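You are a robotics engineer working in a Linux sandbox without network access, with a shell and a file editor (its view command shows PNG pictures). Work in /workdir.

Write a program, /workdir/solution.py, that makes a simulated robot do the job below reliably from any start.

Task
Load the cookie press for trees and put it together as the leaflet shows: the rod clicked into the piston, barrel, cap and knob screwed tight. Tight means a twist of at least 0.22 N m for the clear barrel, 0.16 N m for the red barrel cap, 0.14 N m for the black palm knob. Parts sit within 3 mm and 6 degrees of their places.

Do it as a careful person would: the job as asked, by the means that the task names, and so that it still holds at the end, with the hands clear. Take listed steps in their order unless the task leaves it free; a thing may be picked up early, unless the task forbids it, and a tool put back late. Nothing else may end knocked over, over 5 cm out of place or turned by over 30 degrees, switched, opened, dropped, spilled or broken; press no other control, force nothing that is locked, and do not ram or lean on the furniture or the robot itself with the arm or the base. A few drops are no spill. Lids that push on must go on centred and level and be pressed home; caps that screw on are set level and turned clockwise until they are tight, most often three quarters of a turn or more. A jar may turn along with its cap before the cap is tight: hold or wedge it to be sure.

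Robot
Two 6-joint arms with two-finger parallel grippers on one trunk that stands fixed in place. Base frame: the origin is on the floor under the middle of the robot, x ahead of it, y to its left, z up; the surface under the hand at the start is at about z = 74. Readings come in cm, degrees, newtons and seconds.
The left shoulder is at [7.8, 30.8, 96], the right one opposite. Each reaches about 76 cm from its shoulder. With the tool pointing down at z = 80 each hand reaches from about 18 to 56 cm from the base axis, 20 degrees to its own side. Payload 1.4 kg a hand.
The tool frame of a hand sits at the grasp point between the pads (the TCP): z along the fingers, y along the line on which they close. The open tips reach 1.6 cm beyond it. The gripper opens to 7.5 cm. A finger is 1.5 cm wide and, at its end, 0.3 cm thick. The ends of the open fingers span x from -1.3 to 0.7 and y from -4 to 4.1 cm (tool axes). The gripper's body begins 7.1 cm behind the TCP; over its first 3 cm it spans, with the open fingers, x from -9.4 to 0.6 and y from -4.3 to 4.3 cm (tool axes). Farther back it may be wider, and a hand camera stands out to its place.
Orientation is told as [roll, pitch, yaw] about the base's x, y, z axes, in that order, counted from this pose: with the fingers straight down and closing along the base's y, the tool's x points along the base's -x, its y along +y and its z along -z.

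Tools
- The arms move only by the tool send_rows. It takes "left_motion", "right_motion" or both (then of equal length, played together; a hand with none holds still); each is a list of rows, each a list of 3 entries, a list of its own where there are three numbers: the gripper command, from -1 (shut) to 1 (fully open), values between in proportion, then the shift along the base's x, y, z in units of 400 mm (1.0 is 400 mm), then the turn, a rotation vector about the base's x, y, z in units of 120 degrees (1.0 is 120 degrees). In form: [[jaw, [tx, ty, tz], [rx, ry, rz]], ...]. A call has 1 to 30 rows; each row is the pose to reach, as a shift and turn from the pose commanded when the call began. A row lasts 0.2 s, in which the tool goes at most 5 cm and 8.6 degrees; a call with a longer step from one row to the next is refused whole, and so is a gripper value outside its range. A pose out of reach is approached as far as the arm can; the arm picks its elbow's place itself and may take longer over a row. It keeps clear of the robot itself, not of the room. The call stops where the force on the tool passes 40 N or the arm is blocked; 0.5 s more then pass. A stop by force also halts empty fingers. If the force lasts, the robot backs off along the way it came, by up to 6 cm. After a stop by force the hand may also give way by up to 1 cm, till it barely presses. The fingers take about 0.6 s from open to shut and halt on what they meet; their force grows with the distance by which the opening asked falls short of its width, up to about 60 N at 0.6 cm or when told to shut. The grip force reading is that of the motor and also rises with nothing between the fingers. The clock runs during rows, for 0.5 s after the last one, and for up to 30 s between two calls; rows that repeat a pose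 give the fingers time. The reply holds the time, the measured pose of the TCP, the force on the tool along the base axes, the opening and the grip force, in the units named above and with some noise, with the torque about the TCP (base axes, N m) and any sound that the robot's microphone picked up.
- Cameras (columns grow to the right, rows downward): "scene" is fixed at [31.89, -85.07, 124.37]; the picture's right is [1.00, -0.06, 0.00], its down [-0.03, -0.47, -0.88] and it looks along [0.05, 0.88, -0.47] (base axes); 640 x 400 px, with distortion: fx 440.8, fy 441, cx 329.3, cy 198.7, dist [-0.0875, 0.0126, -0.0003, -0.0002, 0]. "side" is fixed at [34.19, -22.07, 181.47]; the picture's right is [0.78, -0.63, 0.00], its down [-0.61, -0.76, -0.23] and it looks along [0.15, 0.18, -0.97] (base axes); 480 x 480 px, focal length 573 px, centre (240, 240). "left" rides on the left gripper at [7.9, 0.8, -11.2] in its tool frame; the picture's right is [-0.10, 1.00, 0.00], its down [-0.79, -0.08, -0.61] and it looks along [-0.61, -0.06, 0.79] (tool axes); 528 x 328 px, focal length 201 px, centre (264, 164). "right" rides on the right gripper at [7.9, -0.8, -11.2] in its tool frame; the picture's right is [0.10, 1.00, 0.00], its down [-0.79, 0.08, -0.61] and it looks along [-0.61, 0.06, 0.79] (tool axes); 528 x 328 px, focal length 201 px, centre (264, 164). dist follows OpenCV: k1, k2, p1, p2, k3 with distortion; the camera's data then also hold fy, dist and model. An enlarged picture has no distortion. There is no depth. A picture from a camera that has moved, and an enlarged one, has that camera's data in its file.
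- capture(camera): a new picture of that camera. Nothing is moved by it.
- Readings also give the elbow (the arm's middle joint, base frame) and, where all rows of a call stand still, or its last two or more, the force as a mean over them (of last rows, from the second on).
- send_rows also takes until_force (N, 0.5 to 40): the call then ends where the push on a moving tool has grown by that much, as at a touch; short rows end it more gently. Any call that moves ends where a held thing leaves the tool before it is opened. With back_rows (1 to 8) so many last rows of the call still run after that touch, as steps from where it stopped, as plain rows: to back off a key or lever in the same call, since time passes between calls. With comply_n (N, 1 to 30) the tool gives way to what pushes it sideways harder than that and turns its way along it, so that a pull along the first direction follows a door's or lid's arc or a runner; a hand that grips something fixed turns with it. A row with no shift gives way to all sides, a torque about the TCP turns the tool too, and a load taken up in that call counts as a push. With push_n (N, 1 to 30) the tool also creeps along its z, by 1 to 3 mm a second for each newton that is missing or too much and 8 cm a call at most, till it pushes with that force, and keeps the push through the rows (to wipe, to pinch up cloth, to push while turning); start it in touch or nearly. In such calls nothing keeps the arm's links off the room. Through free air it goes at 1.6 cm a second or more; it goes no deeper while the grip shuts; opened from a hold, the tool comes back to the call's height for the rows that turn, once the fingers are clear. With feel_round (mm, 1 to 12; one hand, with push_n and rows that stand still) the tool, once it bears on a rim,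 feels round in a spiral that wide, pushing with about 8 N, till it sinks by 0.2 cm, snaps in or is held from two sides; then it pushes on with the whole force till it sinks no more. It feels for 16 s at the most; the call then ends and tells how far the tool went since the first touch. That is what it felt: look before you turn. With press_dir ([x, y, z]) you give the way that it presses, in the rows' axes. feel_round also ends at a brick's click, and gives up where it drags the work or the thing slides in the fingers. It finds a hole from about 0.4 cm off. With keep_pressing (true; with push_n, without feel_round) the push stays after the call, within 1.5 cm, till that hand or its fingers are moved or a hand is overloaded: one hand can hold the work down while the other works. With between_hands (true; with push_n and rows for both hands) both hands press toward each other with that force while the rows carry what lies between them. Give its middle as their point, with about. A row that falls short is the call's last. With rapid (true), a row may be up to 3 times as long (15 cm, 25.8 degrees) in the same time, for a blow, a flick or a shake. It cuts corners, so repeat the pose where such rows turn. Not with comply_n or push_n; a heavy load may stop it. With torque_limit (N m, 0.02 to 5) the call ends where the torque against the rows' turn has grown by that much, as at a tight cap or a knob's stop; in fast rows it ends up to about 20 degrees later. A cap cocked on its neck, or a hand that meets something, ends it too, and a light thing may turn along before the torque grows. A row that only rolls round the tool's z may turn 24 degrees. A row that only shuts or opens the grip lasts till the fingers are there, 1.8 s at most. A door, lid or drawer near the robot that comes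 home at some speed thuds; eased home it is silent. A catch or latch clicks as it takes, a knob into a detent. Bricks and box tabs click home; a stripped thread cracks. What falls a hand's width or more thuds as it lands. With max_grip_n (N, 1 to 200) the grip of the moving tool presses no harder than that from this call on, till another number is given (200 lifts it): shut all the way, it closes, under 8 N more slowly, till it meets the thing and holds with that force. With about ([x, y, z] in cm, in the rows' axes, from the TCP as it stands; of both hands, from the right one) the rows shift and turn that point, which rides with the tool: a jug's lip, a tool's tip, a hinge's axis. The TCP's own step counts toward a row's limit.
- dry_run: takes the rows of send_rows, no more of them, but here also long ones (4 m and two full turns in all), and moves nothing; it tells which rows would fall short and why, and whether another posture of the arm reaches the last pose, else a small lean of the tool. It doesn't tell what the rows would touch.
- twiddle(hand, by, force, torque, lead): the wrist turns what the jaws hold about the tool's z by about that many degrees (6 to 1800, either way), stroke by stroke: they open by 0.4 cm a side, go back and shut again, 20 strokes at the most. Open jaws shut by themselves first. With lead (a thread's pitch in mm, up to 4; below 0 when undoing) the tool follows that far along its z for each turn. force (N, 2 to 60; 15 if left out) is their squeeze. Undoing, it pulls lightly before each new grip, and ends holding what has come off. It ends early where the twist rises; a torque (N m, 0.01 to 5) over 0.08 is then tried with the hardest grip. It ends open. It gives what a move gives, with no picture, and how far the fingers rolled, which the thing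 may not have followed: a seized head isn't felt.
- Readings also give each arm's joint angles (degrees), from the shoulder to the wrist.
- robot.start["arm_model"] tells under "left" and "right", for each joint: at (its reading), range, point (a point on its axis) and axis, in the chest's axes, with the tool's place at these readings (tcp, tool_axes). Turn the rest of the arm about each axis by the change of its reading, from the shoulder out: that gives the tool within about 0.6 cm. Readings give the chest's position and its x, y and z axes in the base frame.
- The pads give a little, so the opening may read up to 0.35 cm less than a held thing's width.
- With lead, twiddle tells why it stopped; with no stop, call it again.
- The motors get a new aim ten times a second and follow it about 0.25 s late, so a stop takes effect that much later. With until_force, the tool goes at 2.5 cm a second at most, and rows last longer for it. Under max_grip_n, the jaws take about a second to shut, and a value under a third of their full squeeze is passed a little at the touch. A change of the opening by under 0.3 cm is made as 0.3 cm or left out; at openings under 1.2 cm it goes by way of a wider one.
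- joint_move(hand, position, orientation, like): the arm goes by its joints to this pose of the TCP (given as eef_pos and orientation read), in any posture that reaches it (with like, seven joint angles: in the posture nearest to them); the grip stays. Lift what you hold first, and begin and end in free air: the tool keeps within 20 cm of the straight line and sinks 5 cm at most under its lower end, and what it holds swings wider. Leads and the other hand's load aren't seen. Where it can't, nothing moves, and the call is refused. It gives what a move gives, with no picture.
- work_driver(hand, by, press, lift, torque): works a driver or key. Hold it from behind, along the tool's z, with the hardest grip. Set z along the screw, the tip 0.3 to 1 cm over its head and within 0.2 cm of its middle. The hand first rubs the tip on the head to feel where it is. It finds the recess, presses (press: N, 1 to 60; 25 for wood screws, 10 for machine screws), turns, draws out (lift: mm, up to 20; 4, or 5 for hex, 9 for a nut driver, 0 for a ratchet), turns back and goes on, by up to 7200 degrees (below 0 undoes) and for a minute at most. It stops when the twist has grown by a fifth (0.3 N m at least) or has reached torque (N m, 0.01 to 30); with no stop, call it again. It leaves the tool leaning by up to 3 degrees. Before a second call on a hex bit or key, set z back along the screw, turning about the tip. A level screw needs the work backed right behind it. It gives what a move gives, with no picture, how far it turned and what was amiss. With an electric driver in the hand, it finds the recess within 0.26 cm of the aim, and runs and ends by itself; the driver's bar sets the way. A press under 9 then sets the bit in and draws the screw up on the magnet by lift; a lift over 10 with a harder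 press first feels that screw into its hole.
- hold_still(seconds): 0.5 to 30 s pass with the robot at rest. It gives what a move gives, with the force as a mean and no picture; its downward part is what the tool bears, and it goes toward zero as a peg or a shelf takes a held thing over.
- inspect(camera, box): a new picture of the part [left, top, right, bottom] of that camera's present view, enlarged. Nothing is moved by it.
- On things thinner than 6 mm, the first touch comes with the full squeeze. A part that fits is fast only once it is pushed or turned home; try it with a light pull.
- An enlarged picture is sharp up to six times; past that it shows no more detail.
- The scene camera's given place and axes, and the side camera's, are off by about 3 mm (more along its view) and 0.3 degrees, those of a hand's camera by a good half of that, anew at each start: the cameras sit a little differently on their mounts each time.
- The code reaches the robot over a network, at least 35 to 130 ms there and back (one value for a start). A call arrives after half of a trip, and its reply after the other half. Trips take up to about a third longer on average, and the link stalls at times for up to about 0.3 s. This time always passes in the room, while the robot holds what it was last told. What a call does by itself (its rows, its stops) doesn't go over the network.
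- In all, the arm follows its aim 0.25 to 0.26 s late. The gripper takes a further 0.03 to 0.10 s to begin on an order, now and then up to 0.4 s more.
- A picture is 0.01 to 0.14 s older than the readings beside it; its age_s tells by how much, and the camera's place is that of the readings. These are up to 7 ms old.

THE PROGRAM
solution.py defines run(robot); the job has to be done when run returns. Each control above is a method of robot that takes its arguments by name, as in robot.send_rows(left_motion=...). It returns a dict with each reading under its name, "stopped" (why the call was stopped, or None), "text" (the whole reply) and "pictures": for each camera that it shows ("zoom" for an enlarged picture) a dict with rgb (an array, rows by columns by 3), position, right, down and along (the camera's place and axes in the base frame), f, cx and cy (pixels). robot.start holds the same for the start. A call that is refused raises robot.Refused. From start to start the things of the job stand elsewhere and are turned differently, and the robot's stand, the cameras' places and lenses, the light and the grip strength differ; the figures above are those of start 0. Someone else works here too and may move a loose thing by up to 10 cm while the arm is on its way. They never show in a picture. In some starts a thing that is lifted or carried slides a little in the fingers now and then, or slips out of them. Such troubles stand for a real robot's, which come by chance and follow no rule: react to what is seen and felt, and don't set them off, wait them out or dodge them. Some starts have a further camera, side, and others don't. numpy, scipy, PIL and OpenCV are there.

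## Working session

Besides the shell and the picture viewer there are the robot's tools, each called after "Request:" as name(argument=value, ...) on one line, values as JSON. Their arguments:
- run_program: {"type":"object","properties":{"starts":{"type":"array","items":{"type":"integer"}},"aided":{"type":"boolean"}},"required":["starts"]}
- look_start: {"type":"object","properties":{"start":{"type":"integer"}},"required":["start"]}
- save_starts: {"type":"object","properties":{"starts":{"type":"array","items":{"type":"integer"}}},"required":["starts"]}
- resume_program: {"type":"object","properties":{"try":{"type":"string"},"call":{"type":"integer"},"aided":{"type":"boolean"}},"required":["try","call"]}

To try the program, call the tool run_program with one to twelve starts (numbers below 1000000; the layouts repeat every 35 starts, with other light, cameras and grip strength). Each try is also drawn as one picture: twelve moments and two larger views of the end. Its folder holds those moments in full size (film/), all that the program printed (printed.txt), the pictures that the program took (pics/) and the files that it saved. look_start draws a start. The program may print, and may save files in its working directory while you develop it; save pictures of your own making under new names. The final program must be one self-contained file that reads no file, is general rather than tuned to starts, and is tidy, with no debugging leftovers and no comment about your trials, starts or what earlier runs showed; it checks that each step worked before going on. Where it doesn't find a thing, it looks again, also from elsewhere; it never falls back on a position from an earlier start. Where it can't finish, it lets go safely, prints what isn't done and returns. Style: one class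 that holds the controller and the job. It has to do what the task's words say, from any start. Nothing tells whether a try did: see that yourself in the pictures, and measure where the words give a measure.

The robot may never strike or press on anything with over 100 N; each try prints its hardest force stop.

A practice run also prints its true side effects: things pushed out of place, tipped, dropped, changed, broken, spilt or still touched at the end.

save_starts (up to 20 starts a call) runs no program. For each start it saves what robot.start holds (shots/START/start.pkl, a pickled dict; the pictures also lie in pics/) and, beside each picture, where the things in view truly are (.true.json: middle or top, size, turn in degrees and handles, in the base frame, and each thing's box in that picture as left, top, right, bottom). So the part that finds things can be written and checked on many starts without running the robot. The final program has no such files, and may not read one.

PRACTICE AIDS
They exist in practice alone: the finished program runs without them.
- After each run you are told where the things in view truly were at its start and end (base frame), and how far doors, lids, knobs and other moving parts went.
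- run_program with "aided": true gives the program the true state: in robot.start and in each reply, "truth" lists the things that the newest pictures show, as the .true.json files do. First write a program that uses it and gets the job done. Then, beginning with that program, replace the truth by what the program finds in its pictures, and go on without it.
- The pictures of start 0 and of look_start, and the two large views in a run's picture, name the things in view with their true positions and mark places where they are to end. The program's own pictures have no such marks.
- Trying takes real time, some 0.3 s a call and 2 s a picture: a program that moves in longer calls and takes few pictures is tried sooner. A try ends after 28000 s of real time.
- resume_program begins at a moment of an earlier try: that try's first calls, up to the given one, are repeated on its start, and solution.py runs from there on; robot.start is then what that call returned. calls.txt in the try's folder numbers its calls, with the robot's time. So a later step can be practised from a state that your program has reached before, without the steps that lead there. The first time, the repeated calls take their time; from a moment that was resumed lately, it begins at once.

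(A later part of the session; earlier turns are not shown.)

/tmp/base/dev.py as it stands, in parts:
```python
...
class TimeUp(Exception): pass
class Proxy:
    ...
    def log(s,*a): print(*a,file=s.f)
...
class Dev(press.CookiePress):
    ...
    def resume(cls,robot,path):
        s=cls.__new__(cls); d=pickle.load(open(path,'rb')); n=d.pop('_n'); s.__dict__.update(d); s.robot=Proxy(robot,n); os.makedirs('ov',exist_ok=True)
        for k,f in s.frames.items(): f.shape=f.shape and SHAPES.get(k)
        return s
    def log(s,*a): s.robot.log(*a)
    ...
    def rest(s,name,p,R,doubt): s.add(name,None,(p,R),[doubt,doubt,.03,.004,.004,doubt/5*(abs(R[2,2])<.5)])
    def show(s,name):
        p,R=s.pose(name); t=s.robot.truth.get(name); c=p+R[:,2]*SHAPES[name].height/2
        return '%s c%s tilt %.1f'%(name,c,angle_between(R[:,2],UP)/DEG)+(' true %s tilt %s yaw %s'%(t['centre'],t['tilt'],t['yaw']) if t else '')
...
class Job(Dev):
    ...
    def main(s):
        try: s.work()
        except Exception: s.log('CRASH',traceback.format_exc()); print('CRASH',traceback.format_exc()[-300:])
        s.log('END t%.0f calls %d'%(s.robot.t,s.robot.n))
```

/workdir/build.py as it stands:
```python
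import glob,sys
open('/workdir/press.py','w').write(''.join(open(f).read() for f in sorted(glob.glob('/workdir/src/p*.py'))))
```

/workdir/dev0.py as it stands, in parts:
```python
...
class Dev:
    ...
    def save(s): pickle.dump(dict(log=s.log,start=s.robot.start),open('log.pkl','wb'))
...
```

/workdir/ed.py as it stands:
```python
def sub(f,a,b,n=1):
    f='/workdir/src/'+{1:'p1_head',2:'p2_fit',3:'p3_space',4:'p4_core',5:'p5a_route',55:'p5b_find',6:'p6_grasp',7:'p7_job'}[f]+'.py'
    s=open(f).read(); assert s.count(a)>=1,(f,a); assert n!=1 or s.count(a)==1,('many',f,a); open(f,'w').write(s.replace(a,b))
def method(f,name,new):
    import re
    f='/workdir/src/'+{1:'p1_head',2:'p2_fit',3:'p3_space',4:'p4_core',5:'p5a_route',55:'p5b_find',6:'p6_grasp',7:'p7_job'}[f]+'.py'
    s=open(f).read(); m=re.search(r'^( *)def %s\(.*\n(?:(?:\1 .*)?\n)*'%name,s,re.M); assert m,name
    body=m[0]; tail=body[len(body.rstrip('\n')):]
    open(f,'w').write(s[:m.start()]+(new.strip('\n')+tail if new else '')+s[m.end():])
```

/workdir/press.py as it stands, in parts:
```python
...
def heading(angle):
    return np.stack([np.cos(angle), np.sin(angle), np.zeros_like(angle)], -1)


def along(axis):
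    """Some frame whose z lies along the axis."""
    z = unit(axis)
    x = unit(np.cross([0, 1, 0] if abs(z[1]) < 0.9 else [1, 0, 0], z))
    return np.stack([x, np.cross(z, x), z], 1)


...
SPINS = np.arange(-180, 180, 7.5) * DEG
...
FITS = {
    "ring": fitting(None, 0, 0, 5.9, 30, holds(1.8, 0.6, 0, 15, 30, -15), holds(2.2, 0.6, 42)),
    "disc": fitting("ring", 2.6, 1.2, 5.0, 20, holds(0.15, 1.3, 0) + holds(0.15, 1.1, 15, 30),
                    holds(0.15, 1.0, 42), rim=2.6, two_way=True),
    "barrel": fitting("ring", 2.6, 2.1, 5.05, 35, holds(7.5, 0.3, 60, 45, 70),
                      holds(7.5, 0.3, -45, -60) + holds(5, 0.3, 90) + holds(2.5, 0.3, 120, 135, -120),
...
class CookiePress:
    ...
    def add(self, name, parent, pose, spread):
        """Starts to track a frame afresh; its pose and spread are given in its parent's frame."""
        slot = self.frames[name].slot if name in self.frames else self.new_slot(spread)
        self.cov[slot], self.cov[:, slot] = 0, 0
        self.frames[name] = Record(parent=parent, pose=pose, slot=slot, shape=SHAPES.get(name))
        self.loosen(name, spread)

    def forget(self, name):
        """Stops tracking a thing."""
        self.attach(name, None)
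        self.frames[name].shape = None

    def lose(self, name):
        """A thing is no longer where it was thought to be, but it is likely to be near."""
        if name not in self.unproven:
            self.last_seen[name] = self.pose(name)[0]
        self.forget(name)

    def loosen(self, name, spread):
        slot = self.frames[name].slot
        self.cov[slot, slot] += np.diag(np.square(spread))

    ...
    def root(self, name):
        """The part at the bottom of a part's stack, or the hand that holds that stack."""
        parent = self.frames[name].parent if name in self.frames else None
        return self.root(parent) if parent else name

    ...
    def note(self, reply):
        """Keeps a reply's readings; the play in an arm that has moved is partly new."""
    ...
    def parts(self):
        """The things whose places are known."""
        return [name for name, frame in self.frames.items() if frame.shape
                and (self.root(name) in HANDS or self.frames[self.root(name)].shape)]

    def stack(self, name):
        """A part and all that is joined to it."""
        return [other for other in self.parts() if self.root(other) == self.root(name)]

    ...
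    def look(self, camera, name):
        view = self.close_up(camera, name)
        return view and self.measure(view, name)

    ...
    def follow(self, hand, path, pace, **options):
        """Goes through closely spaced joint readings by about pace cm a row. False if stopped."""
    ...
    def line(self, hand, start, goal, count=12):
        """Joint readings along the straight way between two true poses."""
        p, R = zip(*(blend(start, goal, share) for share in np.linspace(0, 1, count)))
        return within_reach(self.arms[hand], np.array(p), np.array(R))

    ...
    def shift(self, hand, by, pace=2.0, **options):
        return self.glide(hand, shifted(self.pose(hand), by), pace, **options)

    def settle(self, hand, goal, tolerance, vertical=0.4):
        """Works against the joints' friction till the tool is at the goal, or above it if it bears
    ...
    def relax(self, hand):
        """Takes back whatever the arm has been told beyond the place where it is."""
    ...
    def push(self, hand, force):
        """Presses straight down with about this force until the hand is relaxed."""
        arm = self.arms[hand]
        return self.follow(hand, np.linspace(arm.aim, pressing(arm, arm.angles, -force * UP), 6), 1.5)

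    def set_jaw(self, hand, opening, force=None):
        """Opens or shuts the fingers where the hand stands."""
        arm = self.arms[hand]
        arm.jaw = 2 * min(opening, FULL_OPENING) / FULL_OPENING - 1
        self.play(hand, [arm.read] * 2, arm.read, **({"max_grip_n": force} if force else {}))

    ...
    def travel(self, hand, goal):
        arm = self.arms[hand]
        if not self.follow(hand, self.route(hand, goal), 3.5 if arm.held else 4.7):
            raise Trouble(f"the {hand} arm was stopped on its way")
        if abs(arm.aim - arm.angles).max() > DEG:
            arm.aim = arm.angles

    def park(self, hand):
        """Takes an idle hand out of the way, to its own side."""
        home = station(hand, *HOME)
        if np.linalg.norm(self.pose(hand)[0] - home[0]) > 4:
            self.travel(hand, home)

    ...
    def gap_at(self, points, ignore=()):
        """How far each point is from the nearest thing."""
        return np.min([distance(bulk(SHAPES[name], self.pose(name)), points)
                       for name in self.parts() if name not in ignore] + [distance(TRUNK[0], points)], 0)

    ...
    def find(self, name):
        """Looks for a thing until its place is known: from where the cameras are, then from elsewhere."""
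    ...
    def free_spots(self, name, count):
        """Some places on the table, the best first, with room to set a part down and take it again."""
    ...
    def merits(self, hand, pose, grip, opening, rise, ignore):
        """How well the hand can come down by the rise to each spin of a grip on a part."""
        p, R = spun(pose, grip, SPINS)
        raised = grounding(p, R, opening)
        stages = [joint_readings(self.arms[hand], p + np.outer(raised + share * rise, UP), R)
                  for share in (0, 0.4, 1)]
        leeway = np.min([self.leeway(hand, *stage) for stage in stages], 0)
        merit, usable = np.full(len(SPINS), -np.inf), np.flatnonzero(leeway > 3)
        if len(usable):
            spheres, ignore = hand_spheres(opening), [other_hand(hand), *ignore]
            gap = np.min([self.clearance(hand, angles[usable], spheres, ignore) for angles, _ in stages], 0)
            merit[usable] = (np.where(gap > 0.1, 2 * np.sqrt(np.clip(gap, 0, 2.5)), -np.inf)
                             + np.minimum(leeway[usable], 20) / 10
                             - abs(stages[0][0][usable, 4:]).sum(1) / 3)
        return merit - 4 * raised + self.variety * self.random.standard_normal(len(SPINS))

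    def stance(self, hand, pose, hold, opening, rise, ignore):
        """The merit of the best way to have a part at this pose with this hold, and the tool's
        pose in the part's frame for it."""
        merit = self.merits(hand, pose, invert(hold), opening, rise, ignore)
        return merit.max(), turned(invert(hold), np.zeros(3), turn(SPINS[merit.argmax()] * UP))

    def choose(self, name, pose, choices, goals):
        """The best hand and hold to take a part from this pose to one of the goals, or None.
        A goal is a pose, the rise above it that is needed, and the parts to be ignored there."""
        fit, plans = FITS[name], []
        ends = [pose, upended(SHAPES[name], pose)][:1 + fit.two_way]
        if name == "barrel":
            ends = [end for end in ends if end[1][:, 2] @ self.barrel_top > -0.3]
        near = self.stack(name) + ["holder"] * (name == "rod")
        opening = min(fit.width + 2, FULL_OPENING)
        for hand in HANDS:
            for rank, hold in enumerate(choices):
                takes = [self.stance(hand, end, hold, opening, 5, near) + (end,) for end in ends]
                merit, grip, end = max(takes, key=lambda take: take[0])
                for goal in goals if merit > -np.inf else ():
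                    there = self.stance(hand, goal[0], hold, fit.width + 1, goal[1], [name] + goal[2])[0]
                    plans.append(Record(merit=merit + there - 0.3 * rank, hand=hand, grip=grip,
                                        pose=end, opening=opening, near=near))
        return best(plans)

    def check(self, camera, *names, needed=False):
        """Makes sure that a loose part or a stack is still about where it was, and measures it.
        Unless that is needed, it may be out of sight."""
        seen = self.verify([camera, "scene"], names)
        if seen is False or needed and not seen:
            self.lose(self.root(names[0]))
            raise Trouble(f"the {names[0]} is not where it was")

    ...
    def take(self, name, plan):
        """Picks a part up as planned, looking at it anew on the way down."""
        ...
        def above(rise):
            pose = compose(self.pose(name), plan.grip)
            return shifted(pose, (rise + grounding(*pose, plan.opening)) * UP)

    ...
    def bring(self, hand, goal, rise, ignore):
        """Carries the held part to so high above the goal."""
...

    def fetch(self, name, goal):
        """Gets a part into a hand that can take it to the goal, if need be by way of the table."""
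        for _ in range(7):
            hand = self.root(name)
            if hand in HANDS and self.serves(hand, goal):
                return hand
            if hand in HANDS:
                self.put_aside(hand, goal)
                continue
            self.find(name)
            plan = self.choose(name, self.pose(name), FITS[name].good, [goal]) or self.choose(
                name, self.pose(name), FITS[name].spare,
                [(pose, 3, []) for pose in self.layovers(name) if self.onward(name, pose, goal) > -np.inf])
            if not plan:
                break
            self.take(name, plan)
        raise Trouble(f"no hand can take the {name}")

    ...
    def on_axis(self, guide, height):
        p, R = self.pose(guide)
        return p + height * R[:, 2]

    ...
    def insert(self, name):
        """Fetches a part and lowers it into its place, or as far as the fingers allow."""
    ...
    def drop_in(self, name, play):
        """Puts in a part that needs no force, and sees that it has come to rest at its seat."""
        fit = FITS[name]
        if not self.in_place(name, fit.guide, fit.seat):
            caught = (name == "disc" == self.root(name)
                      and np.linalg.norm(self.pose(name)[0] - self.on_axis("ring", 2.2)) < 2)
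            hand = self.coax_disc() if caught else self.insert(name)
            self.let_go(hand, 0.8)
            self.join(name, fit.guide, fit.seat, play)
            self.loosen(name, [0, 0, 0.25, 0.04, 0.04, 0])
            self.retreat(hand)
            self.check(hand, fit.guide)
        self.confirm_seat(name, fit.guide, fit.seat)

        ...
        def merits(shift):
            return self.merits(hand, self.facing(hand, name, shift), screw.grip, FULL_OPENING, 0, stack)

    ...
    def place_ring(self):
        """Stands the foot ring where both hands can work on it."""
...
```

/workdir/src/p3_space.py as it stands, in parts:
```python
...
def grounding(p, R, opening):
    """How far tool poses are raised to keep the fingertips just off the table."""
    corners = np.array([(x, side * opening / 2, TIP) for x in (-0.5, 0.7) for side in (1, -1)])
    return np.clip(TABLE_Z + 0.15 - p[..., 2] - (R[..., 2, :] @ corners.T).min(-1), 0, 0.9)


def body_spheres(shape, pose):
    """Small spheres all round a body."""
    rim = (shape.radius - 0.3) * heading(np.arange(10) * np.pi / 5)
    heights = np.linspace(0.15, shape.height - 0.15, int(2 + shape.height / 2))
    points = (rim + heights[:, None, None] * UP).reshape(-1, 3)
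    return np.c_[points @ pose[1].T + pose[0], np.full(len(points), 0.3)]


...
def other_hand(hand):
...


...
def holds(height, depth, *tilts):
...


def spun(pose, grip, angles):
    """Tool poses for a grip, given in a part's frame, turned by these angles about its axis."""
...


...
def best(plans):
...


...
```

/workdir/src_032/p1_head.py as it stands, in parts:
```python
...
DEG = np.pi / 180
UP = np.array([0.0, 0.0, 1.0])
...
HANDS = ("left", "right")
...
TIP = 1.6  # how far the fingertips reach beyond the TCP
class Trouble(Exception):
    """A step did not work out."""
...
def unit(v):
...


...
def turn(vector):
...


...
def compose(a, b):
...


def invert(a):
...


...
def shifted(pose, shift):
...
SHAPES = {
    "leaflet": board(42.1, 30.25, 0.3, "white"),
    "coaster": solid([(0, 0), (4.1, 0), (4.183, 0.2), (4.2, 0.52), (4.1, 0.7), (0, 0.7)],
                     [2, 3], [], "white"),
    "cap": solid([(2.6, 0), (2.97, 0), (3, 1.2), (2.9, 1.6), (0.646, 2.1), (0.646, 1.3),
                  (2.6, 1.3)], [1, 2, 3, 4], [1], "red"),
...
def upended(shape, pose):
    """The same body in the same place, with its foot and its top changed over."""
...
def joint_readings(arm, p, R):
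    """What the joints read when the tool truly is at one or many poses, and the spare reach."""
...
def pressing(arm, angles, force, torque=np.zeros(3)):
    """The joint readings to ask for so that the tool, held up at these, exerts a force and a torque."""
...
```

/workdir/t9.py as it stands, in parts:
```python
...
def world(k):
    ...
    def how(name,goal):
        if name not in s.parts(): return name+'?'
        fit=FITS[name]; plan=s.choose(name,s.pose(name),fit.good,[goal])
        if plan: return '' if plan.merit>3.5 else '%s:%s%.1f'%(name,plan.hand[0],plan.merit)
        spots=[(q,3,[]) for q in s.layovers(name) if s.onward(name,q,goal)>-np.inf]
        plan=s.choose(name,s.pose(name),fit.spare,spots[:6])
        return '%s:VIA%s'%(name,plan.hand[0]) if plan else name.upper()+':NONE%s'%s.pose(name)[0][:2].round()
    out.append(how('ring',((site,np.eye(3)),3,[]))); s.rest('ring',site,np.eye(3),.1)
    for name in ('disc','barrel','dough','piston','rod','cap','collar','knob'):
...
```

```bash
cd /workdir; python - <<'E'
from ed import *
sub(3,'''def body_spheres''','''def way_out(R):
    """The steepest way up on which the fingers of a tool so turned keep to their planes."""
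    return unit(UP - R[..., 1] * R[..., 2:, 1])


def body_spheres''')
sub(6,'''joint_readings(self.arms[hand], p + np.outer(raised + share * rise, UP), R)''','''joint_readings(self.arms[hand], p + np.outer(raised, UP) + share * rise * way_out(R), R)''')
sub(6,'''return shifted(pose, (rise + grounding(*pose, plan.opening)) * UP)''','''return shifted(pose, rise * way_out(pose[1]) + grounding(*pose, plan.opening) * UP)''')
sub(6,'''    def fetch(self, name, goal):''','''    def roll_closer(self, name):
        """Lays the shut fingers on a part that lies out of reach, and rolls it towards the arm."""
        shape, pose, plans = SHAPES[name], self.pose(name), []
        for hand, overlap, end in product(HANDS, (1, 2, 3, 4), (pose, upended(shape, pose))):
            grip = invert((np.array([shape.radius + 0.7, -shape.height / 2, TIP - overlap]), turn([-90 * DEG, 0, 0])))
            p, R = spun(end, grip, SPINS)
            merit = self.merits(hand, end, grip, 0, 3, [name])
            merit[(R[:, 2, 0] > -0.75) | (R[:, 2, 2] > -0.25)] = -np.inf
            k = merit.argmax()
            plans.append(Record(merit=merit[k] + overlap, hand=hand, overlap=overlap,
                                grip=compose(invert(pose), (p[k], R[k]))))
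        plan = best(plans)
        if not plan or abs(pose[1][2, 2]) > 0.5:
            raise Trouble(f"no hand can take the {name}")
        hand, arm, (_, R) = plan.hand, self.arms[plan.hand], compose(pose, plan.grip)
        self.park(other_hand(hand))
        self.set_jaw(hand, 0, 8)
        self.travel(hand, shifted(compose(pose, plan.grip), 3 * UP))
        self.check(hand, name, needed=True)
        start, back = compose(self.pose(name), plan.grip), -unit(R[:, 2] * [1, 1, 0])
        self.settle(hand, start, 0.3)
        stroke = self.line(hand, start, shifted(start, (2 * plan.overlap + 2.5) * back - plan.overlap * R[2, 2] * UP))
        self.follow(hand, np.vstack([arm.aim, pressing(arm, stroke, -4 * UP)]), 0.5)
        self.relax(hand)
        self.shift(hand, 4 * UP)
        self.add(name, None, shifted(self.pose(name), (plan.overlap + 1.3) * back), [1, 1, 0.03, 0.05, 0.05, 0.1])
        self.check(hand, name)

    def fetch(self, name, goal):''')
sub(6,'''            if not plan:
                break
            self.take(name, plan)
        raise Trouble(f"no hand can take the {name}")''','''            if plan:
                self.take(name, plan)
            else:
                self.roll_closer(name)
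        raise Trouble(f"the {name} can't be got into a hand")''')
E
sed -n 1,30p src/p1_head.py
```

```text
"""Loads the cookie press for trees and puts it together as its leaflet shows.

Lengths are in cm and angles in radians unless a name says otherwise. A pose is a pair (p, R).
Every part is a body of revolution, with p in the middle of its foot and R[:, 2] along its axis.
One Kalman filter holds the poses of the parts and the errors of arms and cameras. It is fed by
fitting the parts' outlines to pictures, and all motion is planned in its corrected frame.
"""
import re
from types import SimpleNamespace as Record

import cv2
import numpy as np
from scipy import ndimage
from scipy.spatial import ConvexHull, cKDTree
from scipy.spatial.transform import Rotation

DEG = np.pi / 180
UP = np.array([0.0, 0.0, 1.0])
TOOL_DOWN = np.diag([-1.0, 1.0, -1.0])
HANDS = ("left", "right")
CAMERAS = HANDS + ("scene",)
TABLE_Z = 74.0
FULL_OPENING = 7.5
TIP = 1.6  # how far the fingertips reach beyond the TCP


class Trouble(Exception):
    """A step did not work out."""
```

```bash
cd /workdir; python - <<'E'
from ed import *
sub(1,'import re\n','import re\nfrom itertools import product\n')
method(6,'roll_closer','''
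    def rollings(self, name):
        """Ways to lay the shut fingers over a lying part, by some overlap, and roll it towards their arm."""
        shape, pose = SHAPES[name], self.pose(name)
        for hand, overlap, end in product(HANDS, (1, 2, 3, 4), (pose, upended(shape, pose))):
            hold = np.array([shape.radius + 0.7, -shape.height / 2, TIP - overlap]), turn([-90 * DEG, 0, 0])
            p, R = spun(end, invert(hold), SPINS)
            merit = self.merits(hand, end, invert(hold), 0, 3, [name])
            merit[(R[:, 2, 0] > -0.75) | (R[:, 2, 2] > -0.25)] = -np.inf
            k = merit.argmax()
            back = -unit(R[k, :, 2] * [1, 1, 0] + 1e-9)
            rolled = body_spheres(shape, shifted(pose, (overlap + 1.5) * back))[:, :3]
            if self.gap_at(rolled, [name]).min() > 0.5 and np.linalg.norm(p[k] - self.arms[hand].foot) > 50:
                yield Record(merit=merit[k] + overlap, hand=hand, grip=compose(invert(pose), (p[k], R[k])),
                             stroke=(2 * overlap + 2.5) * back - overlap * R[k, 2, 2] * UP,
                             roll=(overlap + 1.3) * back)

    def roll_closer(self, name):
        """Rolls a thick part that lies out of reach a little way in."""
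        plan = SHAPES[name].radius > 2 and abs(self.pose(name)[1][2, 2]) < 0.5 and best(self.rollings(name))
        if not plan:
            raise Trouble(f"no hand can take the {name}")
        hand, arm = plan.hand, self.arms[plan.hand]
        self.park(other_hand(hand))
        self.set_jaw(hand, 0, 8)
        self.travel(hand, shifted(compose(self.pose(name), plan.grip), 3 * UP))
        self.check(hand, name, needed=True)
        start = compose(self.pose(name), plan.grip)
        self.settle(hand, start, 0.3)
        path = pressing(arm, self.line(hand, start, shifted(start, plan.stroke)), -4 * UP)
        self.follow(hand, np.vstack([arm.aim, path]), 0.5)
        self.relax(hand)
        self.shift(hand, 4 * UP)
        self.add(name, None, shifted(self.pose(name), plan.roll), [1, 1, 0.03, 0.05, 0.05, 0.1])
        self.check(hand, name)
''')
E
python build.py; cat > t21.py <<'E'
from t9 import *
s=world(12)
for p in s.rollings('barrel'):
    if p.merit>-99: print(p.hand,'%.1f'%p.merit,p.stroke,compose(s.pose('barrel'),p.grip)[1][:,2])
goal=((np.array([29,1,75.5]),np.eye(3)),3,[])
import itertools
s=world(12)
for n in ('piston','disc','heart','star','rack','dough'): s.forget(n)
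for d in (58,61,64,67,70,73):
    out=[]
    for yaw in range(0,91,15):
        ax=heading(yaw*DEG); s.rest('barrel',np.array([6+d,-30,76.6])-5*ax,along(ax),.1); s.forget('rod') if 'rod' in s.parts() else 0;  s.forget('holder') if 'holder' in s.parts() else 0
        m=max(s.stance('right',e,h,7.05,5,['barrel'])[0] for h in FITS['barrel'].spare for e in (s.pose('barrel'),upended(SHAPES['barrel'],s.pose('barrel'))))
        r=best(s.rollings('barrel')); out.append('%5.1f/%s'%(m,'%.0f'%np.linalg.norm(r.roll) if r else '-'))
    print(d,*out)
E
python t21.py
```

```text
right 4.8 [-4.46 -0.63  0.38] [ 0.91  0.13 -0.38]
right 4.4 [-6.44 -0.9   0.77] [ 0.91  0.13 -0.38]
58   5.2/-   5.0/-   4.8/5   4.7/5   3.9/5   2.8/5   1.9/5
61   5.2/-   5.0/-   4.8/3   4.4/5   3.1/5   1.3/5   0.5/5
64   5.2/-   5.0/-   4.6/-   3.6/4   2.0/5  -0.3/5  -3.2/5
67   4.6/-   4.1/-   3.3/-   2.1/2   0.3/3  -2.0/4  -inf/4
70  -inf/-   1.8/-   0.8/-  -0.4/-  -1.8/2  -inf/2  -inf/2
73  -inf/-  -inf/-  -2.5/-  -2.6/-  -inf/-  -inf/-  -inf/-
```

```bash
cd /workdir; cat x1.py; grep -n "CHECKPOINT\|TROUBLE" runs/035_start3/log.txt | head -12 | cut -c1-140
```

```text
import sys; sys.path.insert(0,'/workdir')
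from dev import *
def run(robot):
    s=Job.resume(robot,'/workdir/runs/035_start3/ck_2.pkl'); s.note(robot.start); [setattr(a,'aim',a.angles) for a in s.arms.values()]; s.arms['left'].jaw=.53; s.loosen('ring',[.3,.3,0,0,0,0]); s.forget('disc')
    h='left'; s.check(h,'ring'); T=s.robot.truth
    def state(tag):
        s.look('scene','ring'); print(tag,T['ring']['centre'],T['disc']['centre'],T['disc']['tilt'],s.arms[h].opening,s.arms[h].force)
    state('start')
    cv2.imwrite('jam.png',s.close_up(h,'ring').rgb[...,::-1])
    high=unit(np.array([.26,.2,0]))      # toward the high edge
    def pose(off,z,roll):
        y=high*np.sign(high@s.pose(h)[1][:,1]); R=np.stack([np.cross(y,-UP),y,-UP],1)
        R=turn(np.cross(high,UP)*roll)@R
        return s.on_axis('ring',z)+off*high-TIP*R[:,2],R
    s.shift(h,2*UP)
    if MODE=='pinch':
        s.set_jaw(h,7.5)
        for z in (4,3.3,2.35):
            s.settle(h,pose(0,z,10*DEG),.12,1); s.check(h,'ring')
        for f in (6,15,30):
            s.set_jaw(h,0,f); state('pinch %d'%f)
        s.set_jaw(h,7)
    else:
        s.set_jaw(h,0,10); s.arms[h].width=0
        for z in (4.2,3.3):
            s.settle(h,pose(1.9,z,0),.12,1); s.check(h,'ring')
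        s.glide(h,pose(1.9,2.6,0),.4); state('touch')
        for f in (4,9,15):
            s.push(h,f); state('push %d'%f)
        s.relax(h)
    s.shift(h,3*UP); state('end')
MODE='pinch'
1:CHECKPOINT 0 call 0
58:CHECKPOINT 1 call 28
77:TROUBLE the ring is not where it was | check:1436 < take:1475 < take:95 < fetch:1591 < fetch:119 < place_ring:2004
129:CHECKPOINT 2 call 75
190:TROUBLE the disc does not sit in its place | confirm_seat:1716 < drop_in:1705
238:TROUBLE the right hand shut to 6.01 cm instead of 5.0 | clasp:1452 < take:1480 < take:95 < fetch:1591 < fetch:119 < insert:1665 < drop_i
272:TROUBLE the right hand shut to 6.2 cm instead of 5.0 | clasp:1452 < take:1480 < take:95 < fetch:1591 < fetch:119 < insert:1665 < drop_in
310:TROUBLE the right hand shut to 5.97 cm instead of 5.0 | clasp:1452 < take:1480 < take:95 < fetch:1591 < fetch:119 < insert:1665 < drop_i
345:TROUBLE the left hand shut to 5.97 cm instead of 5.0 | clasp:1452 < take:1480 < take:95 < fetch:1591 < fetch:119 < insert:1665 < drop_in
381:TROUBLE the right hand shut to 5.93 cm instead of 5.0 | clasp:1452 < take:1480 < take:95 < fetch:1591 < fetch:119 < insert:1665 < drop_i
412:TROUBLE the left hand shut to 5.93 cm instead of 5.0 | clasp:1452 < take:1480 < take:95 < fetch:1591 < fetch:119 < insert:1665 < drop_in
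444:TROUBLE the left hand shut to 5.93 cm instead of 5.0 | clasp:1452 < take:1480 < take:95 < fetch:1591 < fetch:119 < insert:1665 < drop_in
```

```bash
cd /workdir; python - <<'E'
from ed import *
method(7,'coax_disc','''
    def coax_disc(self):
        """Frees a disc that has caught on the ring's rim: one fingertip bears on its high side, and
        the other one pushes the ring along under it."""
        low, plans = unit(self.pose("disc")[1][:, 2] * [1, 1, 0] + 1e-6), []
        roll = turn(10 * DEG * np.cross(UP, low))
        for hand, side in product(HANDS, (1, -1)):
            R = roll @ np.stack([np.cross(UP, side * low), side * low, -UP], 1)
            grip = 1.1 * low + 2.2 * UP - TIP * R[:, 2], R
            merit = self.merits(hand, (self.pose("ring")[0], np.eye(3)), grip, 4.8, 4, ["ring", "disc"])
            plans.append(Record(merit=merit[abs(SPINS).argmin()], hand=hand, grip=grip))
        plan = best(plans)
        if not plan:
            raise Trouble("no hand can reach the disc in the ring")
        self.park(other_hand(plan.hand))
        self.set_jaw(plan.hand, 4.8)
        self.travel(plan.hand, shifted(plan.grip, self.on_axis("ring", 4)))
        for rise in (1.3, 0):
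            self.check(plan.hand, "ring")
            self.settle(plan.hand, shifted(plan.grip, self.on_axis("ring", rise)), 0.15)
        self.push(plan.hand, 5)
        self.set_jaw(plan.hand, 3.4, 15)
        self.relax(plan.hand)
        return plan.hand
''')
E
python build.py; cat > solution.py <<'E'
import sys; sys.path.insert(0,'/workdir')
from dev import *
class J(Job):
    def coax_disc(s):
        s.log('COAX',s.show('disc'),s.pose('disc')[1][:,2]); h=super().coax_disc(); s.look('scene','ring'); T=s.robot.truth; print('coaxed',T['ring']['centre'],T['disc']['centre'],T['disc']['tilt']); return h
    def recover(s):
        s.nrec=s.__dict__.get('nrec',0)+1
        if s.nrec>3: raise TimeUp()
        super().recover()
def run(robot):
    s=J.resume(robot,'/workdir/runs/035_start3/ck_2.pkl'); s.note(robot.start); [setattr(a,'aim',a.angles) for a in s.arms.values()]; s.arms['left'].jaw=.53; s.loosen('ring',[.3,.3,0,0,0,0]); s.check('left','ring'); s.lose('disc'); s.until=3
    s.main()
E
```

```text
(no output)
```

Request:
resume_program(try="035_start3", call=112, aided=true)

```text
start 3: the program ran to its end; ended at 232 s after 100 calls; force stops 0; side effects: none; picture: runs/041_start3/film.png
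truly, at the start (base frame, cm): foot ring middle [60.2, -13.3, 75.3], turned 75.0 degrees; green tree disc middle [39.3, 40.4, 76.3], turned -88.0 degrees; dough log middle [44.6, 35.1, 76.6], turned 61.0 degrees; white piston middle [51.7, 13.9, 75.1], turned -17.0 degrees; orange stop collar middle [50.3, -13.9, 75.2], turned -33.0 degrees; clear barrel middle [30.8, 39.7, 76.6], turned -46.0 degrees; steel rod middle [55.0, -2.0, 80.1], turned -90.0 degrees; red barrel cap middle [46.5, -35.0, 75.0], turned -44.0 degrees; black palm knob middle [39.8, 10.2, 75.4], turned 120.0 degrees; yellow star disc middle [39.0, 49.5, 76.3], turned -90.0 degrees; pink heart disc middle [34.3, 30.1, 74.7], turned -107.0 degrees; white coaster middle [53.5, 37.9, 74.3], turned -84.0 degrees
truly, at the end (base frame, cm): foot ring middle [34.1, -2.9, 75.3], turned 160.0 degrees; green tree disc middle [34.3, -2.8, 76.0], turned 157.0 degrees; dough log middle [44.6, 35.1, 76.6], turned 61.0 degrees; white piston middle [51.7, 13.9, 75.1], turned -17.0 degrees; orange stop collar middle [50.3, -13.9, 75.2], turned -33.0 degrees; clear barrel middle [30.8, 39.7, 76.6], turned -46.0 degrees; steel rod middle [55.0, -2.0, 80.1], turned -90.0 degrees; red barrel cap middle [46.5, -35.0, 75.0], turned -44.0 degrees; black palm knob middle [39.8, 10.2, 75.4], turned 120.0 degrees; pink heart disc middle [34.3, 30.1, 74.7], turned -107.0 degrees; yellow star disc middle [39.0, 49.5, 76.3], turned -90.0 degrees; white coaster middle [53.5, 37.9, 74.3], turned -84.0 degrees
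coaxed [32.1, -3.4, 75.3] [32.4, -3.3, 76.0] 21
Trouble with 'lay the tree disc into the ring': the disc does not sit in its place
coaxed [32.4, -3.3, 75.3] [32.7, -3.2, 76.0] 21
Trouble with 'lay the tree disc into the ring': the disc does not sit in its place
coaxed [33.2, -3.2, 75.3] [33.5, -3.1, 76.0] 21
Trouble with 'lay the tree disc into the ring': the disc does not sit in its place
coaxed [33.9, -3.0, 75.3] [34.2, -2.9, 76.0] 21
Trouble with 'lay the tree disc into the ring': the disc does not sit in its place
CRASH attempt
    return super().attempt(title,logged,*a)
           ~~~~~~~~~~~~~~~^^^^^^^^^^^^^^^^^
  File "/workdir/press.py", line 2121, in attempt
    self.recover()
    ~~~~~~~~~~~~^^
  File "solution.py", line 8, in recover
    if s.nrec>3: raise TimeUp()
                 ^^^^^^^^^^^^^^
dev.TimeUp
```

```bash
cd /workdir; grep -A30 -m1 COAX runs/041_start3/log.txt | grep -v " none " | sed -e 's/ d\[[^]]*\] r\[[^]]*\]//' | cut -c1-170; grep COAX runs/041_start3/log.txt | cut -c1-150; ls runs/041_start3/pics | grep png | tr '\n' ' ' | cut -c1-600
```

```text
COAX disc c[31.56 -3.34 75.97] tilt 22.0 true [32.1, -3.4, 76.0] tilt 21 yaw 151.0 [-0.35 -0.14  0.93]
#79 t118 send l n2 j0.28 d[0. 0. 0.]  p [31.86, -3.79, 80.27] F [0.4, 0.4, -0.2] T [0.01, 0.0, -0.03] w 4.95 g 0.0  
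#80 t119 send l n4 j0.28 d[-1.46 -0.88  1.63]  p [30.34, -4.69, 81.54] F [-1.0, 2.7, 0.0] T [-0.11, -0.01, 0.04] w 4.95 g 0.1  
  @81 left  ring sup 0.68 sur 1 m1.0 sh0.8 ring c[31.26 -3.36 75.34] tilt 0.1 true [31.9, -3.5, 75.3] tilt 0 yaw 155.0 0.09s
#82 t120 send l n3 j0.28 d[-0.05 -0.04 -2.32]  p [30.49, -4.93, 79.86] F [0.0, 0.6, 1.3] T [0.0, 0.0, 0.0] w 4.95 g 0.0  
#83 t121 send l n2 j0.28 d[-0.09  0.2  -0.6 ]  p [30.37, -4.58, 79.16] F [-0.7, 1.9, -0.7] T [0.01, -0.03, -0.01] w 4.95 g 0.0  
#84 t122 send l n2 j0.28 d[ 0.04 -0.15  0.1 ]  p [30.35, -4.71, 79.11] F [-2.3, 4.5, 0.4] T [-0.01, 0.02, -0.01] w 4.95 g 0.0  
  @85 left  ring sup 0.66 sur 0 m1.0 sh0.7 ring c[31.24 -3.36 75.34] tilt 0.0 true [31.9, -3.5, 75.3] tilt 0 yaw 155.0 0.09s
#86 t124 send l n3 j0.28 d[-0.13 -0.01 -1.19]  p [30.39, -4.81, 78.13] F [-1.4, 1.4, 0.8] T [0.0, -0.02, -0.02] w 4.95 g 0.0  
#87 t125 send l n3 j0.28 d[-0.31  0.07 -1.01]  p [30.44, -4.79, 77.97] F [0.2, 1.4, 3.3] T [0.03, -0.09, -0.05] w 4.68 g 0.3  
#88 t127 send l n2 j-0.09 d[0. 0. 0.] {'max_grip_n': 15} p [30.4, -4.78, 77.74] F [-0.7, -0.1, 2.8] T [0.01, -0.07, -0.02] w 3.55 g 0.7  
#89 t128 send l n3 j-0.09 d[ 0.61 -0.3   1.13]  p [30.56, -4.84, 77.89] F [0.5, -2.4, 0.2] T [0.01, -0.05, 0.04] w 3.55 g 0.4  
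  @90 scene ring sup 0.88 sur 11 m1.0 sh0.7 ring c[31.44 -3.38 75.29] tilt 0.0 true [32.1, -3.4, 75.3] tilt 0 yaw 155.0 0.08s
#91 t130 send l n2 j0.16 d[0. 0. 0.]  p [30.55, -4.92, 77.94] F [0.0, -0.6, -0.6] T [0.01, 0.0, 0.01] w 4.33 g 0.1  
#92 t131 send l n3 j0.16 d[0.   0.03 2.79]  p [30.6, -4.94, 80.62] F [2.3, -5.3, -0.9] T [-0.01, -0.02, 0.01] w 4.33 g 0.0  
  @93 left  ring sup 0.67 sur 9 m1.0 sh0.7 ring c[31.51 -3.35 75.3 ] tilt 0.0 true [32.2, -3.4, 75.3] tilt 0 yaw 155.0 0.09s
  @94 left  disc sup 0.23 sur 1 m1.0 sh0.5 REJECT disc c[31.51 -3.35 75.35] tilt 0.0 true [32.5, -3.3, 76.0] tilt 21 yaw 152.0 0.07s
FORGET disc lose
TROUBLE the disc does not sit in its place | confirm_seat:1811 < drop_in:1800
#95 t132 send l n2 j0.16 d[ 0.3  -0.22  0.07]  p [30.88, -5.19, 81.02] F [-2.5, 3.9, 0.0] T [-0.03, -0.01, 0.01] w 4.33 g 0.1  
#96 t134 send l n2 j0.82 d[0. 0. 0.]  p [30.75, -5.25, 80.89] F [0.7, -0.6, 0.1] T [0.0, 0.01, 0.0] w 6.83 g 0.1  
#97 t135 send r n2 j1.00 d[0. 0. 0.]  p [26.69, -38.21, 106.51] F [0.4, -0.1, -0.1] T [-0.02, -0.02, 0.03] w 7.49 g 0.0  
  @98 left  holder sup 0.94 sur 4 m1.0 sh1.0 holder c[54.48 -2.01 75.5 ] tilt 0.0 0.08s
  @98 left  ring sup 0.55 sur 7 m1.0 sh1.0 ring c[31.63 -3.31 75.32] tilt 0.1 true [32.2, -3.4, 75.3] tilt 0 yaw 155.0 0.03s
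  @98 left  rod sup 0.71 sur 4 m1.0 sh0.4 rod c[54.46 -2.02 80.02] tilt 0.0 true [55.0, -2.0, 80.1] tilt 0 yaw -90.0 0.03s
  @100 right holder sup 0.87 sur 4 m1.0 sh1.0 holder c[54.45 -2.01 75.5 ] tilt 0.0 0.08s
  @100 right cap sup 0.70 sur 0 m1.0 sh1.0 cap c[ 45.73 -35.12  75.06] tilt 0.1 true [46.5, -35.0, 75.0] tilt 0 yaw -44.0 0.03s
  @100 right collar sup 0.62 sur 4 m0.6 sh1.0 collar c[ 49.6  -13.98  75.21] tilt 0.1 true [50.3, -13.9, 75.2] tilt 0 yaw -33.0 0.03s
  @100 right rod sup 0.67 sur 3 m1.0 sh0.8 rod c[54.48 -2.05 80.02] tilt 0.0 true [55.0, -2.0, 80.1] tilt 0 yaw -90.0 0.04s
  @100 right leaflet sup 0.70 sur 2 m0.7 sh0.5 leaflet c[72.86 27.68 87.28] tilt 59.8 0.03s
  @101 scene holder sup 0.94 sur 2 m0.8 sh1.0 holder c[54.32 -2.01 75.51] tilt 0.0 0.03s
COAX disc c[31.56 -3.34 75.97] tilt 22.0 true [32.1, -3.4, 76.0] tilt 21 yaw 151.0 [-0.35 -0.14  0.93]
COAX disc c[31.83 -3.2  76.07] tilt 22.5 true [32.5, -3.3, 76.0] tilt 21 yaw 152.0 [-0.36 -0.14  0.92]
COAX disc c[32.16 -2.97 75.95] tilt 20.2 true [32.9, -3.1, 76.0] tilt 21 yaw 153.0 [-0.33 -0.09  0.94]
COAX disc c[33.16 -3.02 75.97] tilt 22.2 true [33.9, -3.0, 76.0] tilt 21 yaw 157.0 [-0.34 -0.17  0.93]
133_zoom.png 134_left.png 135_zoom.png 138_zoom.png 143_zoom.png 149_zoom.png 152_zoom.png 153_zoom.png 158_left.png 159_zoom.png 160_right.png 161_scene.png 163_scene.png 165_left.png 167_left.png 170_left.png 171_zoom.png 176_zoom.png 178_zoom.png 183_zoom.png 187_zoom.png 188_zoom.png 191_left.png 192_right.png 193_zoom.png 194_scene.png 196_scene.png 198_left.png 199_zoom.png 203_zoom.png 206_zoom.png 211_zoom.png 216_zoom.png 217_zoom.png 218_zoom.png 223_left.png 224_zoom.png 229_zoom.png 231_zoom.png 238_zoom.png 241_zoom.png 242_zoom.png 
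```

```bash
cd /workdir; python - <<'E'
from ed import *
method(7,'coax_disc','''
    def coax_disc(self):
        """Frees a disc that has caught on the ring's rim. The hand pinches the ring aslant, higher
        each time, till one fingertip clears the rim and pushes the disc in."""
        low, plans = unit(self.pose("disc")[1][:, 2] * [1, 1, 0] + 1e-6), []
        roll = turn(9 * DEG * np.cross(UP, low))
        for hand, side in product(HANDS, (1, -1)):
            R = roll @ np.stack([np.cross(UP, side * low), side * low, -UP], 1)
            grip = 2 * UP - TIP * R[:, 2], R
            merit = self.merits(hand, (self.pose("ring")[0], np.eye(3)), grip, 7, 4, ["ring", "disc"])
            plans.append(Record(merit=merit[abs(SPINS).argmin()], hand=hand, grip=grip))
        plan = best(plans)
        if not plan:
            raise Trouble("no hand can reach the disc in the ring")
        self.park(other_hand(plan.hand))
        self.set_jaw(plan.hand, 7)
        self.travel(plan.hand, shifted(plan.grip, self.on_axis("ring", 4)))
        for rise in np.arange(0, 0.7, 0.1):
            self.set_jaw(plan.hand, 7)
            self.check(plan.hand, "ring")
            self.settle(plan.hand, shifted(plan.grip, self.on_axis("ring", rise)), 0.12, 1.5)
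            self.set_jaw(plan.hand, 4.8, 15)
            if self.arms[plan.hand].opening < 5.5:
                break
        return plan.hand
''')
E
python build.py; sed -i 's/s.nrec>3/s.nrec>2/' solution.py
```

```text
(no output)
```

Request:
resume_program(try="035_start3", call=112, aided=true)

```text
start 3: the program ran to its end; ended at 331 s after 182 calls; force stops 0; side effects: none; picture: runs/042_start3/film.png
truly, at the start (base frame, cm): foot ring middle [60.2, -13.3, 75.3], turned 75.0 degrees; green tree disc middle [39.3, 40.4, 76.3], turned -88.0 degrees; dough log middle [44.6, 35.1, 76.6], turned 61.0 degrees; white piston middle [51.7, 13.9, 75.1], turned -17.0 degrees; orange stop collar middle [50.3, -13.9, 75.2], turned -33.0 degrees; clear barrel middle [30.8, 39.7, 76.6], turned -46.0 degrees; steel rod middle [55.0, -2.0, 80.1], turned -90.0 degrees; red barrel cap middle [46.5, -35.0, 75.0], turned -44.0 degrees; black palm knob middle [39.8, 10.2, 75.4], turned 120.0 degrees; yellow star disc middle [39.0, 49.5, 76.3], turned -90.0 degrees; pink heart disc middle [34.3, 30.1, 74.7], turned -107.0 degrees; white coaster middle [53.5, 37.9, 74.3], turned -84.0 degrees
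truly, at the end (base frame, cm): foot ring middle [35.8, -3.2, 75.3], turned 138.0 degrees; green tree disc middle [36.0, -3.2, 76.0], turned 135.0 degrees; dough log middle [44.6, 35.1, 76.6], turned 61.0 degrees; white piston middle [51.7, 13.9, 75.1], turned -17.0 degrees; orange stop collar middle [50.3, -13.9, 75.2], turned -33.0 degrees; clear barrel middle [30.8, 39.7, 76.6], turned -46.0 degrees; steel rod middle [55.0, -2.0, 80.1], turned -90.0 degrees; red barrel cap middle [46.5, -35.0, 75.0], turned -44.0 degrees; black palm knob middle [39.8, 10.2, 75.4], turned 120.0 degrees; pink heart disc middle [34.3, 30.1, 74.7], turned -107.0 degrees
coaxed [33.0, -3.2, 75.3] [33.3, -3.1, 76.0] 21
Trouble with 'lay the tree disc into the ring': the disc does not sit in its place
coaxed [34.9, -3.1, 75.3] [35.1, -3.0, 76.0] 20
Trouble with 'lay the tree disc into the ring': the disc does not sit in its place
coaxed [35.7, -3.2, 75.3] [35.9, -3.2, 76.0] 21
Trouble with 'lay the tree disc into the ring': the disc does not sit in its place
CRASH attempt
    return super().attempt(title,logged,*a)
           ~~~~~~~~~~~~~~~^^^^^^^^^^^^^^^^^
  File "/workdir/press.py", line 2122, in attempt
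    self.recover()
    ~~~~~~~~~~~~^^
  File "solution.py", line 8, in recover
    if s.nrec>2: raise TimeUp()
                 ^^^^^^^^^^^^^^
dev.TimeUp
```

```bash
cd /workdir; grep -A62 -m1 COAX runs/042_start3/log.txt | grep -E "max_grip|coax|TROUBLE" | cut -c1-150; python - <<'E'
import glob
from PIL import Image,ImageDraw
fs=[f for f in sorted(glob.glob('/workdir/runs/042_start3/pics/*zoom.png'))][1:11]
W,H=380,260; cols=5; M=Image.new('RGB',(W*cols,H*2))
for k,f in enumerate(fs):
    i=Image.open(f).convert('RGB'); i.thumbnail((W,H)); ImageDraw.Draw(i).text((3,3),f.split('/')[-1][:-4],fill=(255,255,0)); M.paste(i,((k%cols)*W,(k//cols)*H))
M.save('/workdir/v/m.png')
E
```

```text
#88 t127 send l n2 j0.28 d[0. 0. 0.] {'max_grip_n': 15} p [31.47, -4.34, 77.78] F [1.3, -1.2, -0.1] T [0.0, 0.02, -0.03] w 6.01 g 11.3  
#91 t130 send l n2 j0.28 d[0. 0. 0.] {'max_grip_n': 15} p [31.53, -4.37, 77.88] F [-1.0, 1.1, 0.3] T [0.03, 0.0, -0.03] w 6.01 g 9.9  
#104 t147 send l n2 j0.28 d[0. 0. 0.] {'max_grip_n': 15} p [31.65, -4.33, 78.26] F [-1.3, 1.1, 1.2] T [-0.02, -0.03, 0.02] w 5.62 g 12.8  
#109 t156 send l n2 j0.28 d[0. 0. 0.] {'max_grip_n': 15} p [31.81, -4.33, 78.14] F [-0.5, 0.2, 0.8] T [0.01, -0.08, 0.0] w 5.62 g 12.7  
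#115 t163 send l n2 j0.28 d[0. 0. 0.] {'max_grip_n': 15} p [32.07, -4.29, 78.39] F [0.9, -0.7, -0.3] T [0.02, 0.04, 0.0] w 4.72 g 0.0  
TROUBLE the disc does not sit in its place | confirm_seat:1812 < drop_in:1801
```

View /workdir/v/m.png

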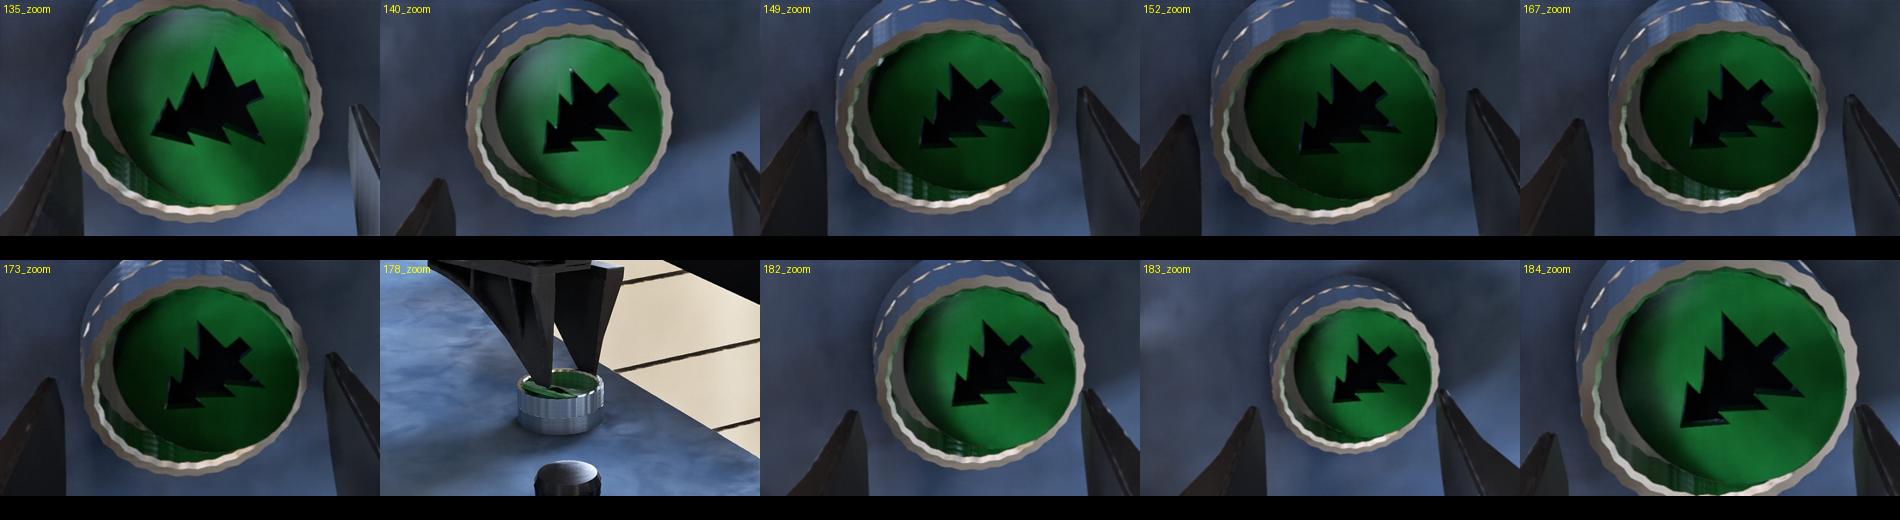

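```bash
cd /workdir; python - <<'E'
from ed import *
method(7,'coax_disc','''
    def tip_out(self):
        """Turns the ring over, low above the table, so that a disc that has caught in it falls out."""
        self.forget("disc")
        self.fallen.add("disc")
        mouths = unit(heading(np.arange(0, 360, 30) * DEG) - 0.5 * UP)
        goals = [((spot + 9 * UP, along(mouth)), 0, []) for spot in self.free_spots("ring", 3) for mouth in mouths]
        plan = self.choose("ring", self.pose("ring"), holds(2, 0.6, 42, 30), goals)
        if not plan:
            raise Trouble("no hand can tip the disc out of the ring")
        self.take("ring", plan)
        self.bring(plan.hand, *plan.goal)
        self.find("disc")
        self.place_ring()
''')
sub(7,'''            caught = (name == "disc" == self.root(name)
                      and np.linalg.norm(self.pose(name)[0] - self.on_axis("ring", 2.2)) < 2)
            hand = self.coax_disc() if caught else self.insert(name)
''','''            if name == "disc" == self.root(name) and np.linalg.norm(self.pose(name)[0] - self.on_axis("ring", 2)) < 2:
                self.tip_out()
            hand = self.insert(name)
''')
sub(6,'''pose=end, opening=opening, near=near))''','''pose=end, opening=opening, near=near, goal=goal))''')
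E
python build.py; cat > solution.py <<'E'
import sys; sys.path.insert(0,'/workdir')
from dev import *
class J(Job):
    def recover(s):
        s.nrec=s.__dict__.get('nrec',0)+1
        if s.nrec>2: raise TimeUp()
        super().recover()
def run(robot):
    s=J.resume(robot,'/workdir/runs/035_start3/ck_2.pkl'); s.note(robot.start); [setattr(a,'aim',a.angles) for a in s.arms.values()]; s.arms['left'].jaw=.53; s.loosen('ring',[.3,.3,0,0,0,0]); s.check('left','ring'); s.lose('disc'); s.until=3
    s.main()
E
```

```text
(no output)
```

Request:
resume_program(try="035_start3", call=112, aided=true)

```text
start 3: the program ran to its end; ended at 337 s after 187 calls; force stops 0; side effects: none; picture: runs/043_start3/film.png
truly, at the start (base frame, cm): foot ring middle [60.2, -13.3, 75.3], turned 75.0 degrees; green tree disc middle [39.3, 40.4, 76.3], turned -88.0 degrees; dough log middle [44.6, 35.1, 76.6], turned 61.0 degrees; white piston middle [51.7, 13.9, 75.1], turned -17.0 degrees; orange stop collar middle [50.3, -13.9, 75.2], turned -33.0 degrees; clear barrel middle [30.8, 39.7, 76.6], turned -46.0 degrees; steel rod middle [55.0, -2.0, 80.1], turned -90.0 degrees; red barrel cap middle [46.5, -35.0, 75.0], turned -44.0 degrees; black palm knob middle [39.8, 10.2, 75.4], turned 120.0 degrees; yellow star disc middle [39.0, 49.5, 76.3], turned -90.0 degrees; pink heart disc middle [34.3, 30.1, 74.7], turned -107.0 degrees; white coaster middle [53.5, 37.9, 74.3], turned -84.0 degrees
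truly, at the end (base frame, cm): foot ring middle [29.9, 1.7, 75.3], turned -160.0 degrees; green tree disc middle [29.8, 1.7, 75.3], turned 57.0 degrees; dough log middle [44.6, 35.1, 76.6], turned 61.0 degrees; white piston middle [51.7, 13.9, 75.1], turned -17.0 degrees; orange stop collar middle [50.3, -13.9, 75.2], turned -33.0 degrees; clear barrel middle [30.8, 39.7, 76.6], turned -46.0 degrees; steel rod middle [55.0, -2.0, 80.1], turned -90.0 degrees; red barrel cap middle [46.5, -35.0, 75.0], turned -44.0 degrees; black palm knob middle [39.8, 10.2, 75.4], turned 120.0 degrees; pink heart disc middle [34.3, 30.1, 74.7], turned -107.0 degrees; white coaster middle [53.5, 37.9, 74.3], turned -84.0 degrees
Trouble with 'lay the tree disc into the ring': the disc has been moved
Trouble with 'lay the tree disc into the ring': the right hand shut to 5.93 cm instead of 5.0
CRASH ^^^^^^^^^^^
  File "/workdir/dev.py", line 88, in logged
    try: step(*a)
         ~~~~^^^^
  File "/workdir/press.py", line 2139, in stand_back
    self.recover()
    ~~~~~~~~~~~~^^
  File "solution.py", line 6, in recover
    if s.nrec>2: raise TimeUp()
                 ^^^^^^^^^^^^^^
dev.TimeUp
```

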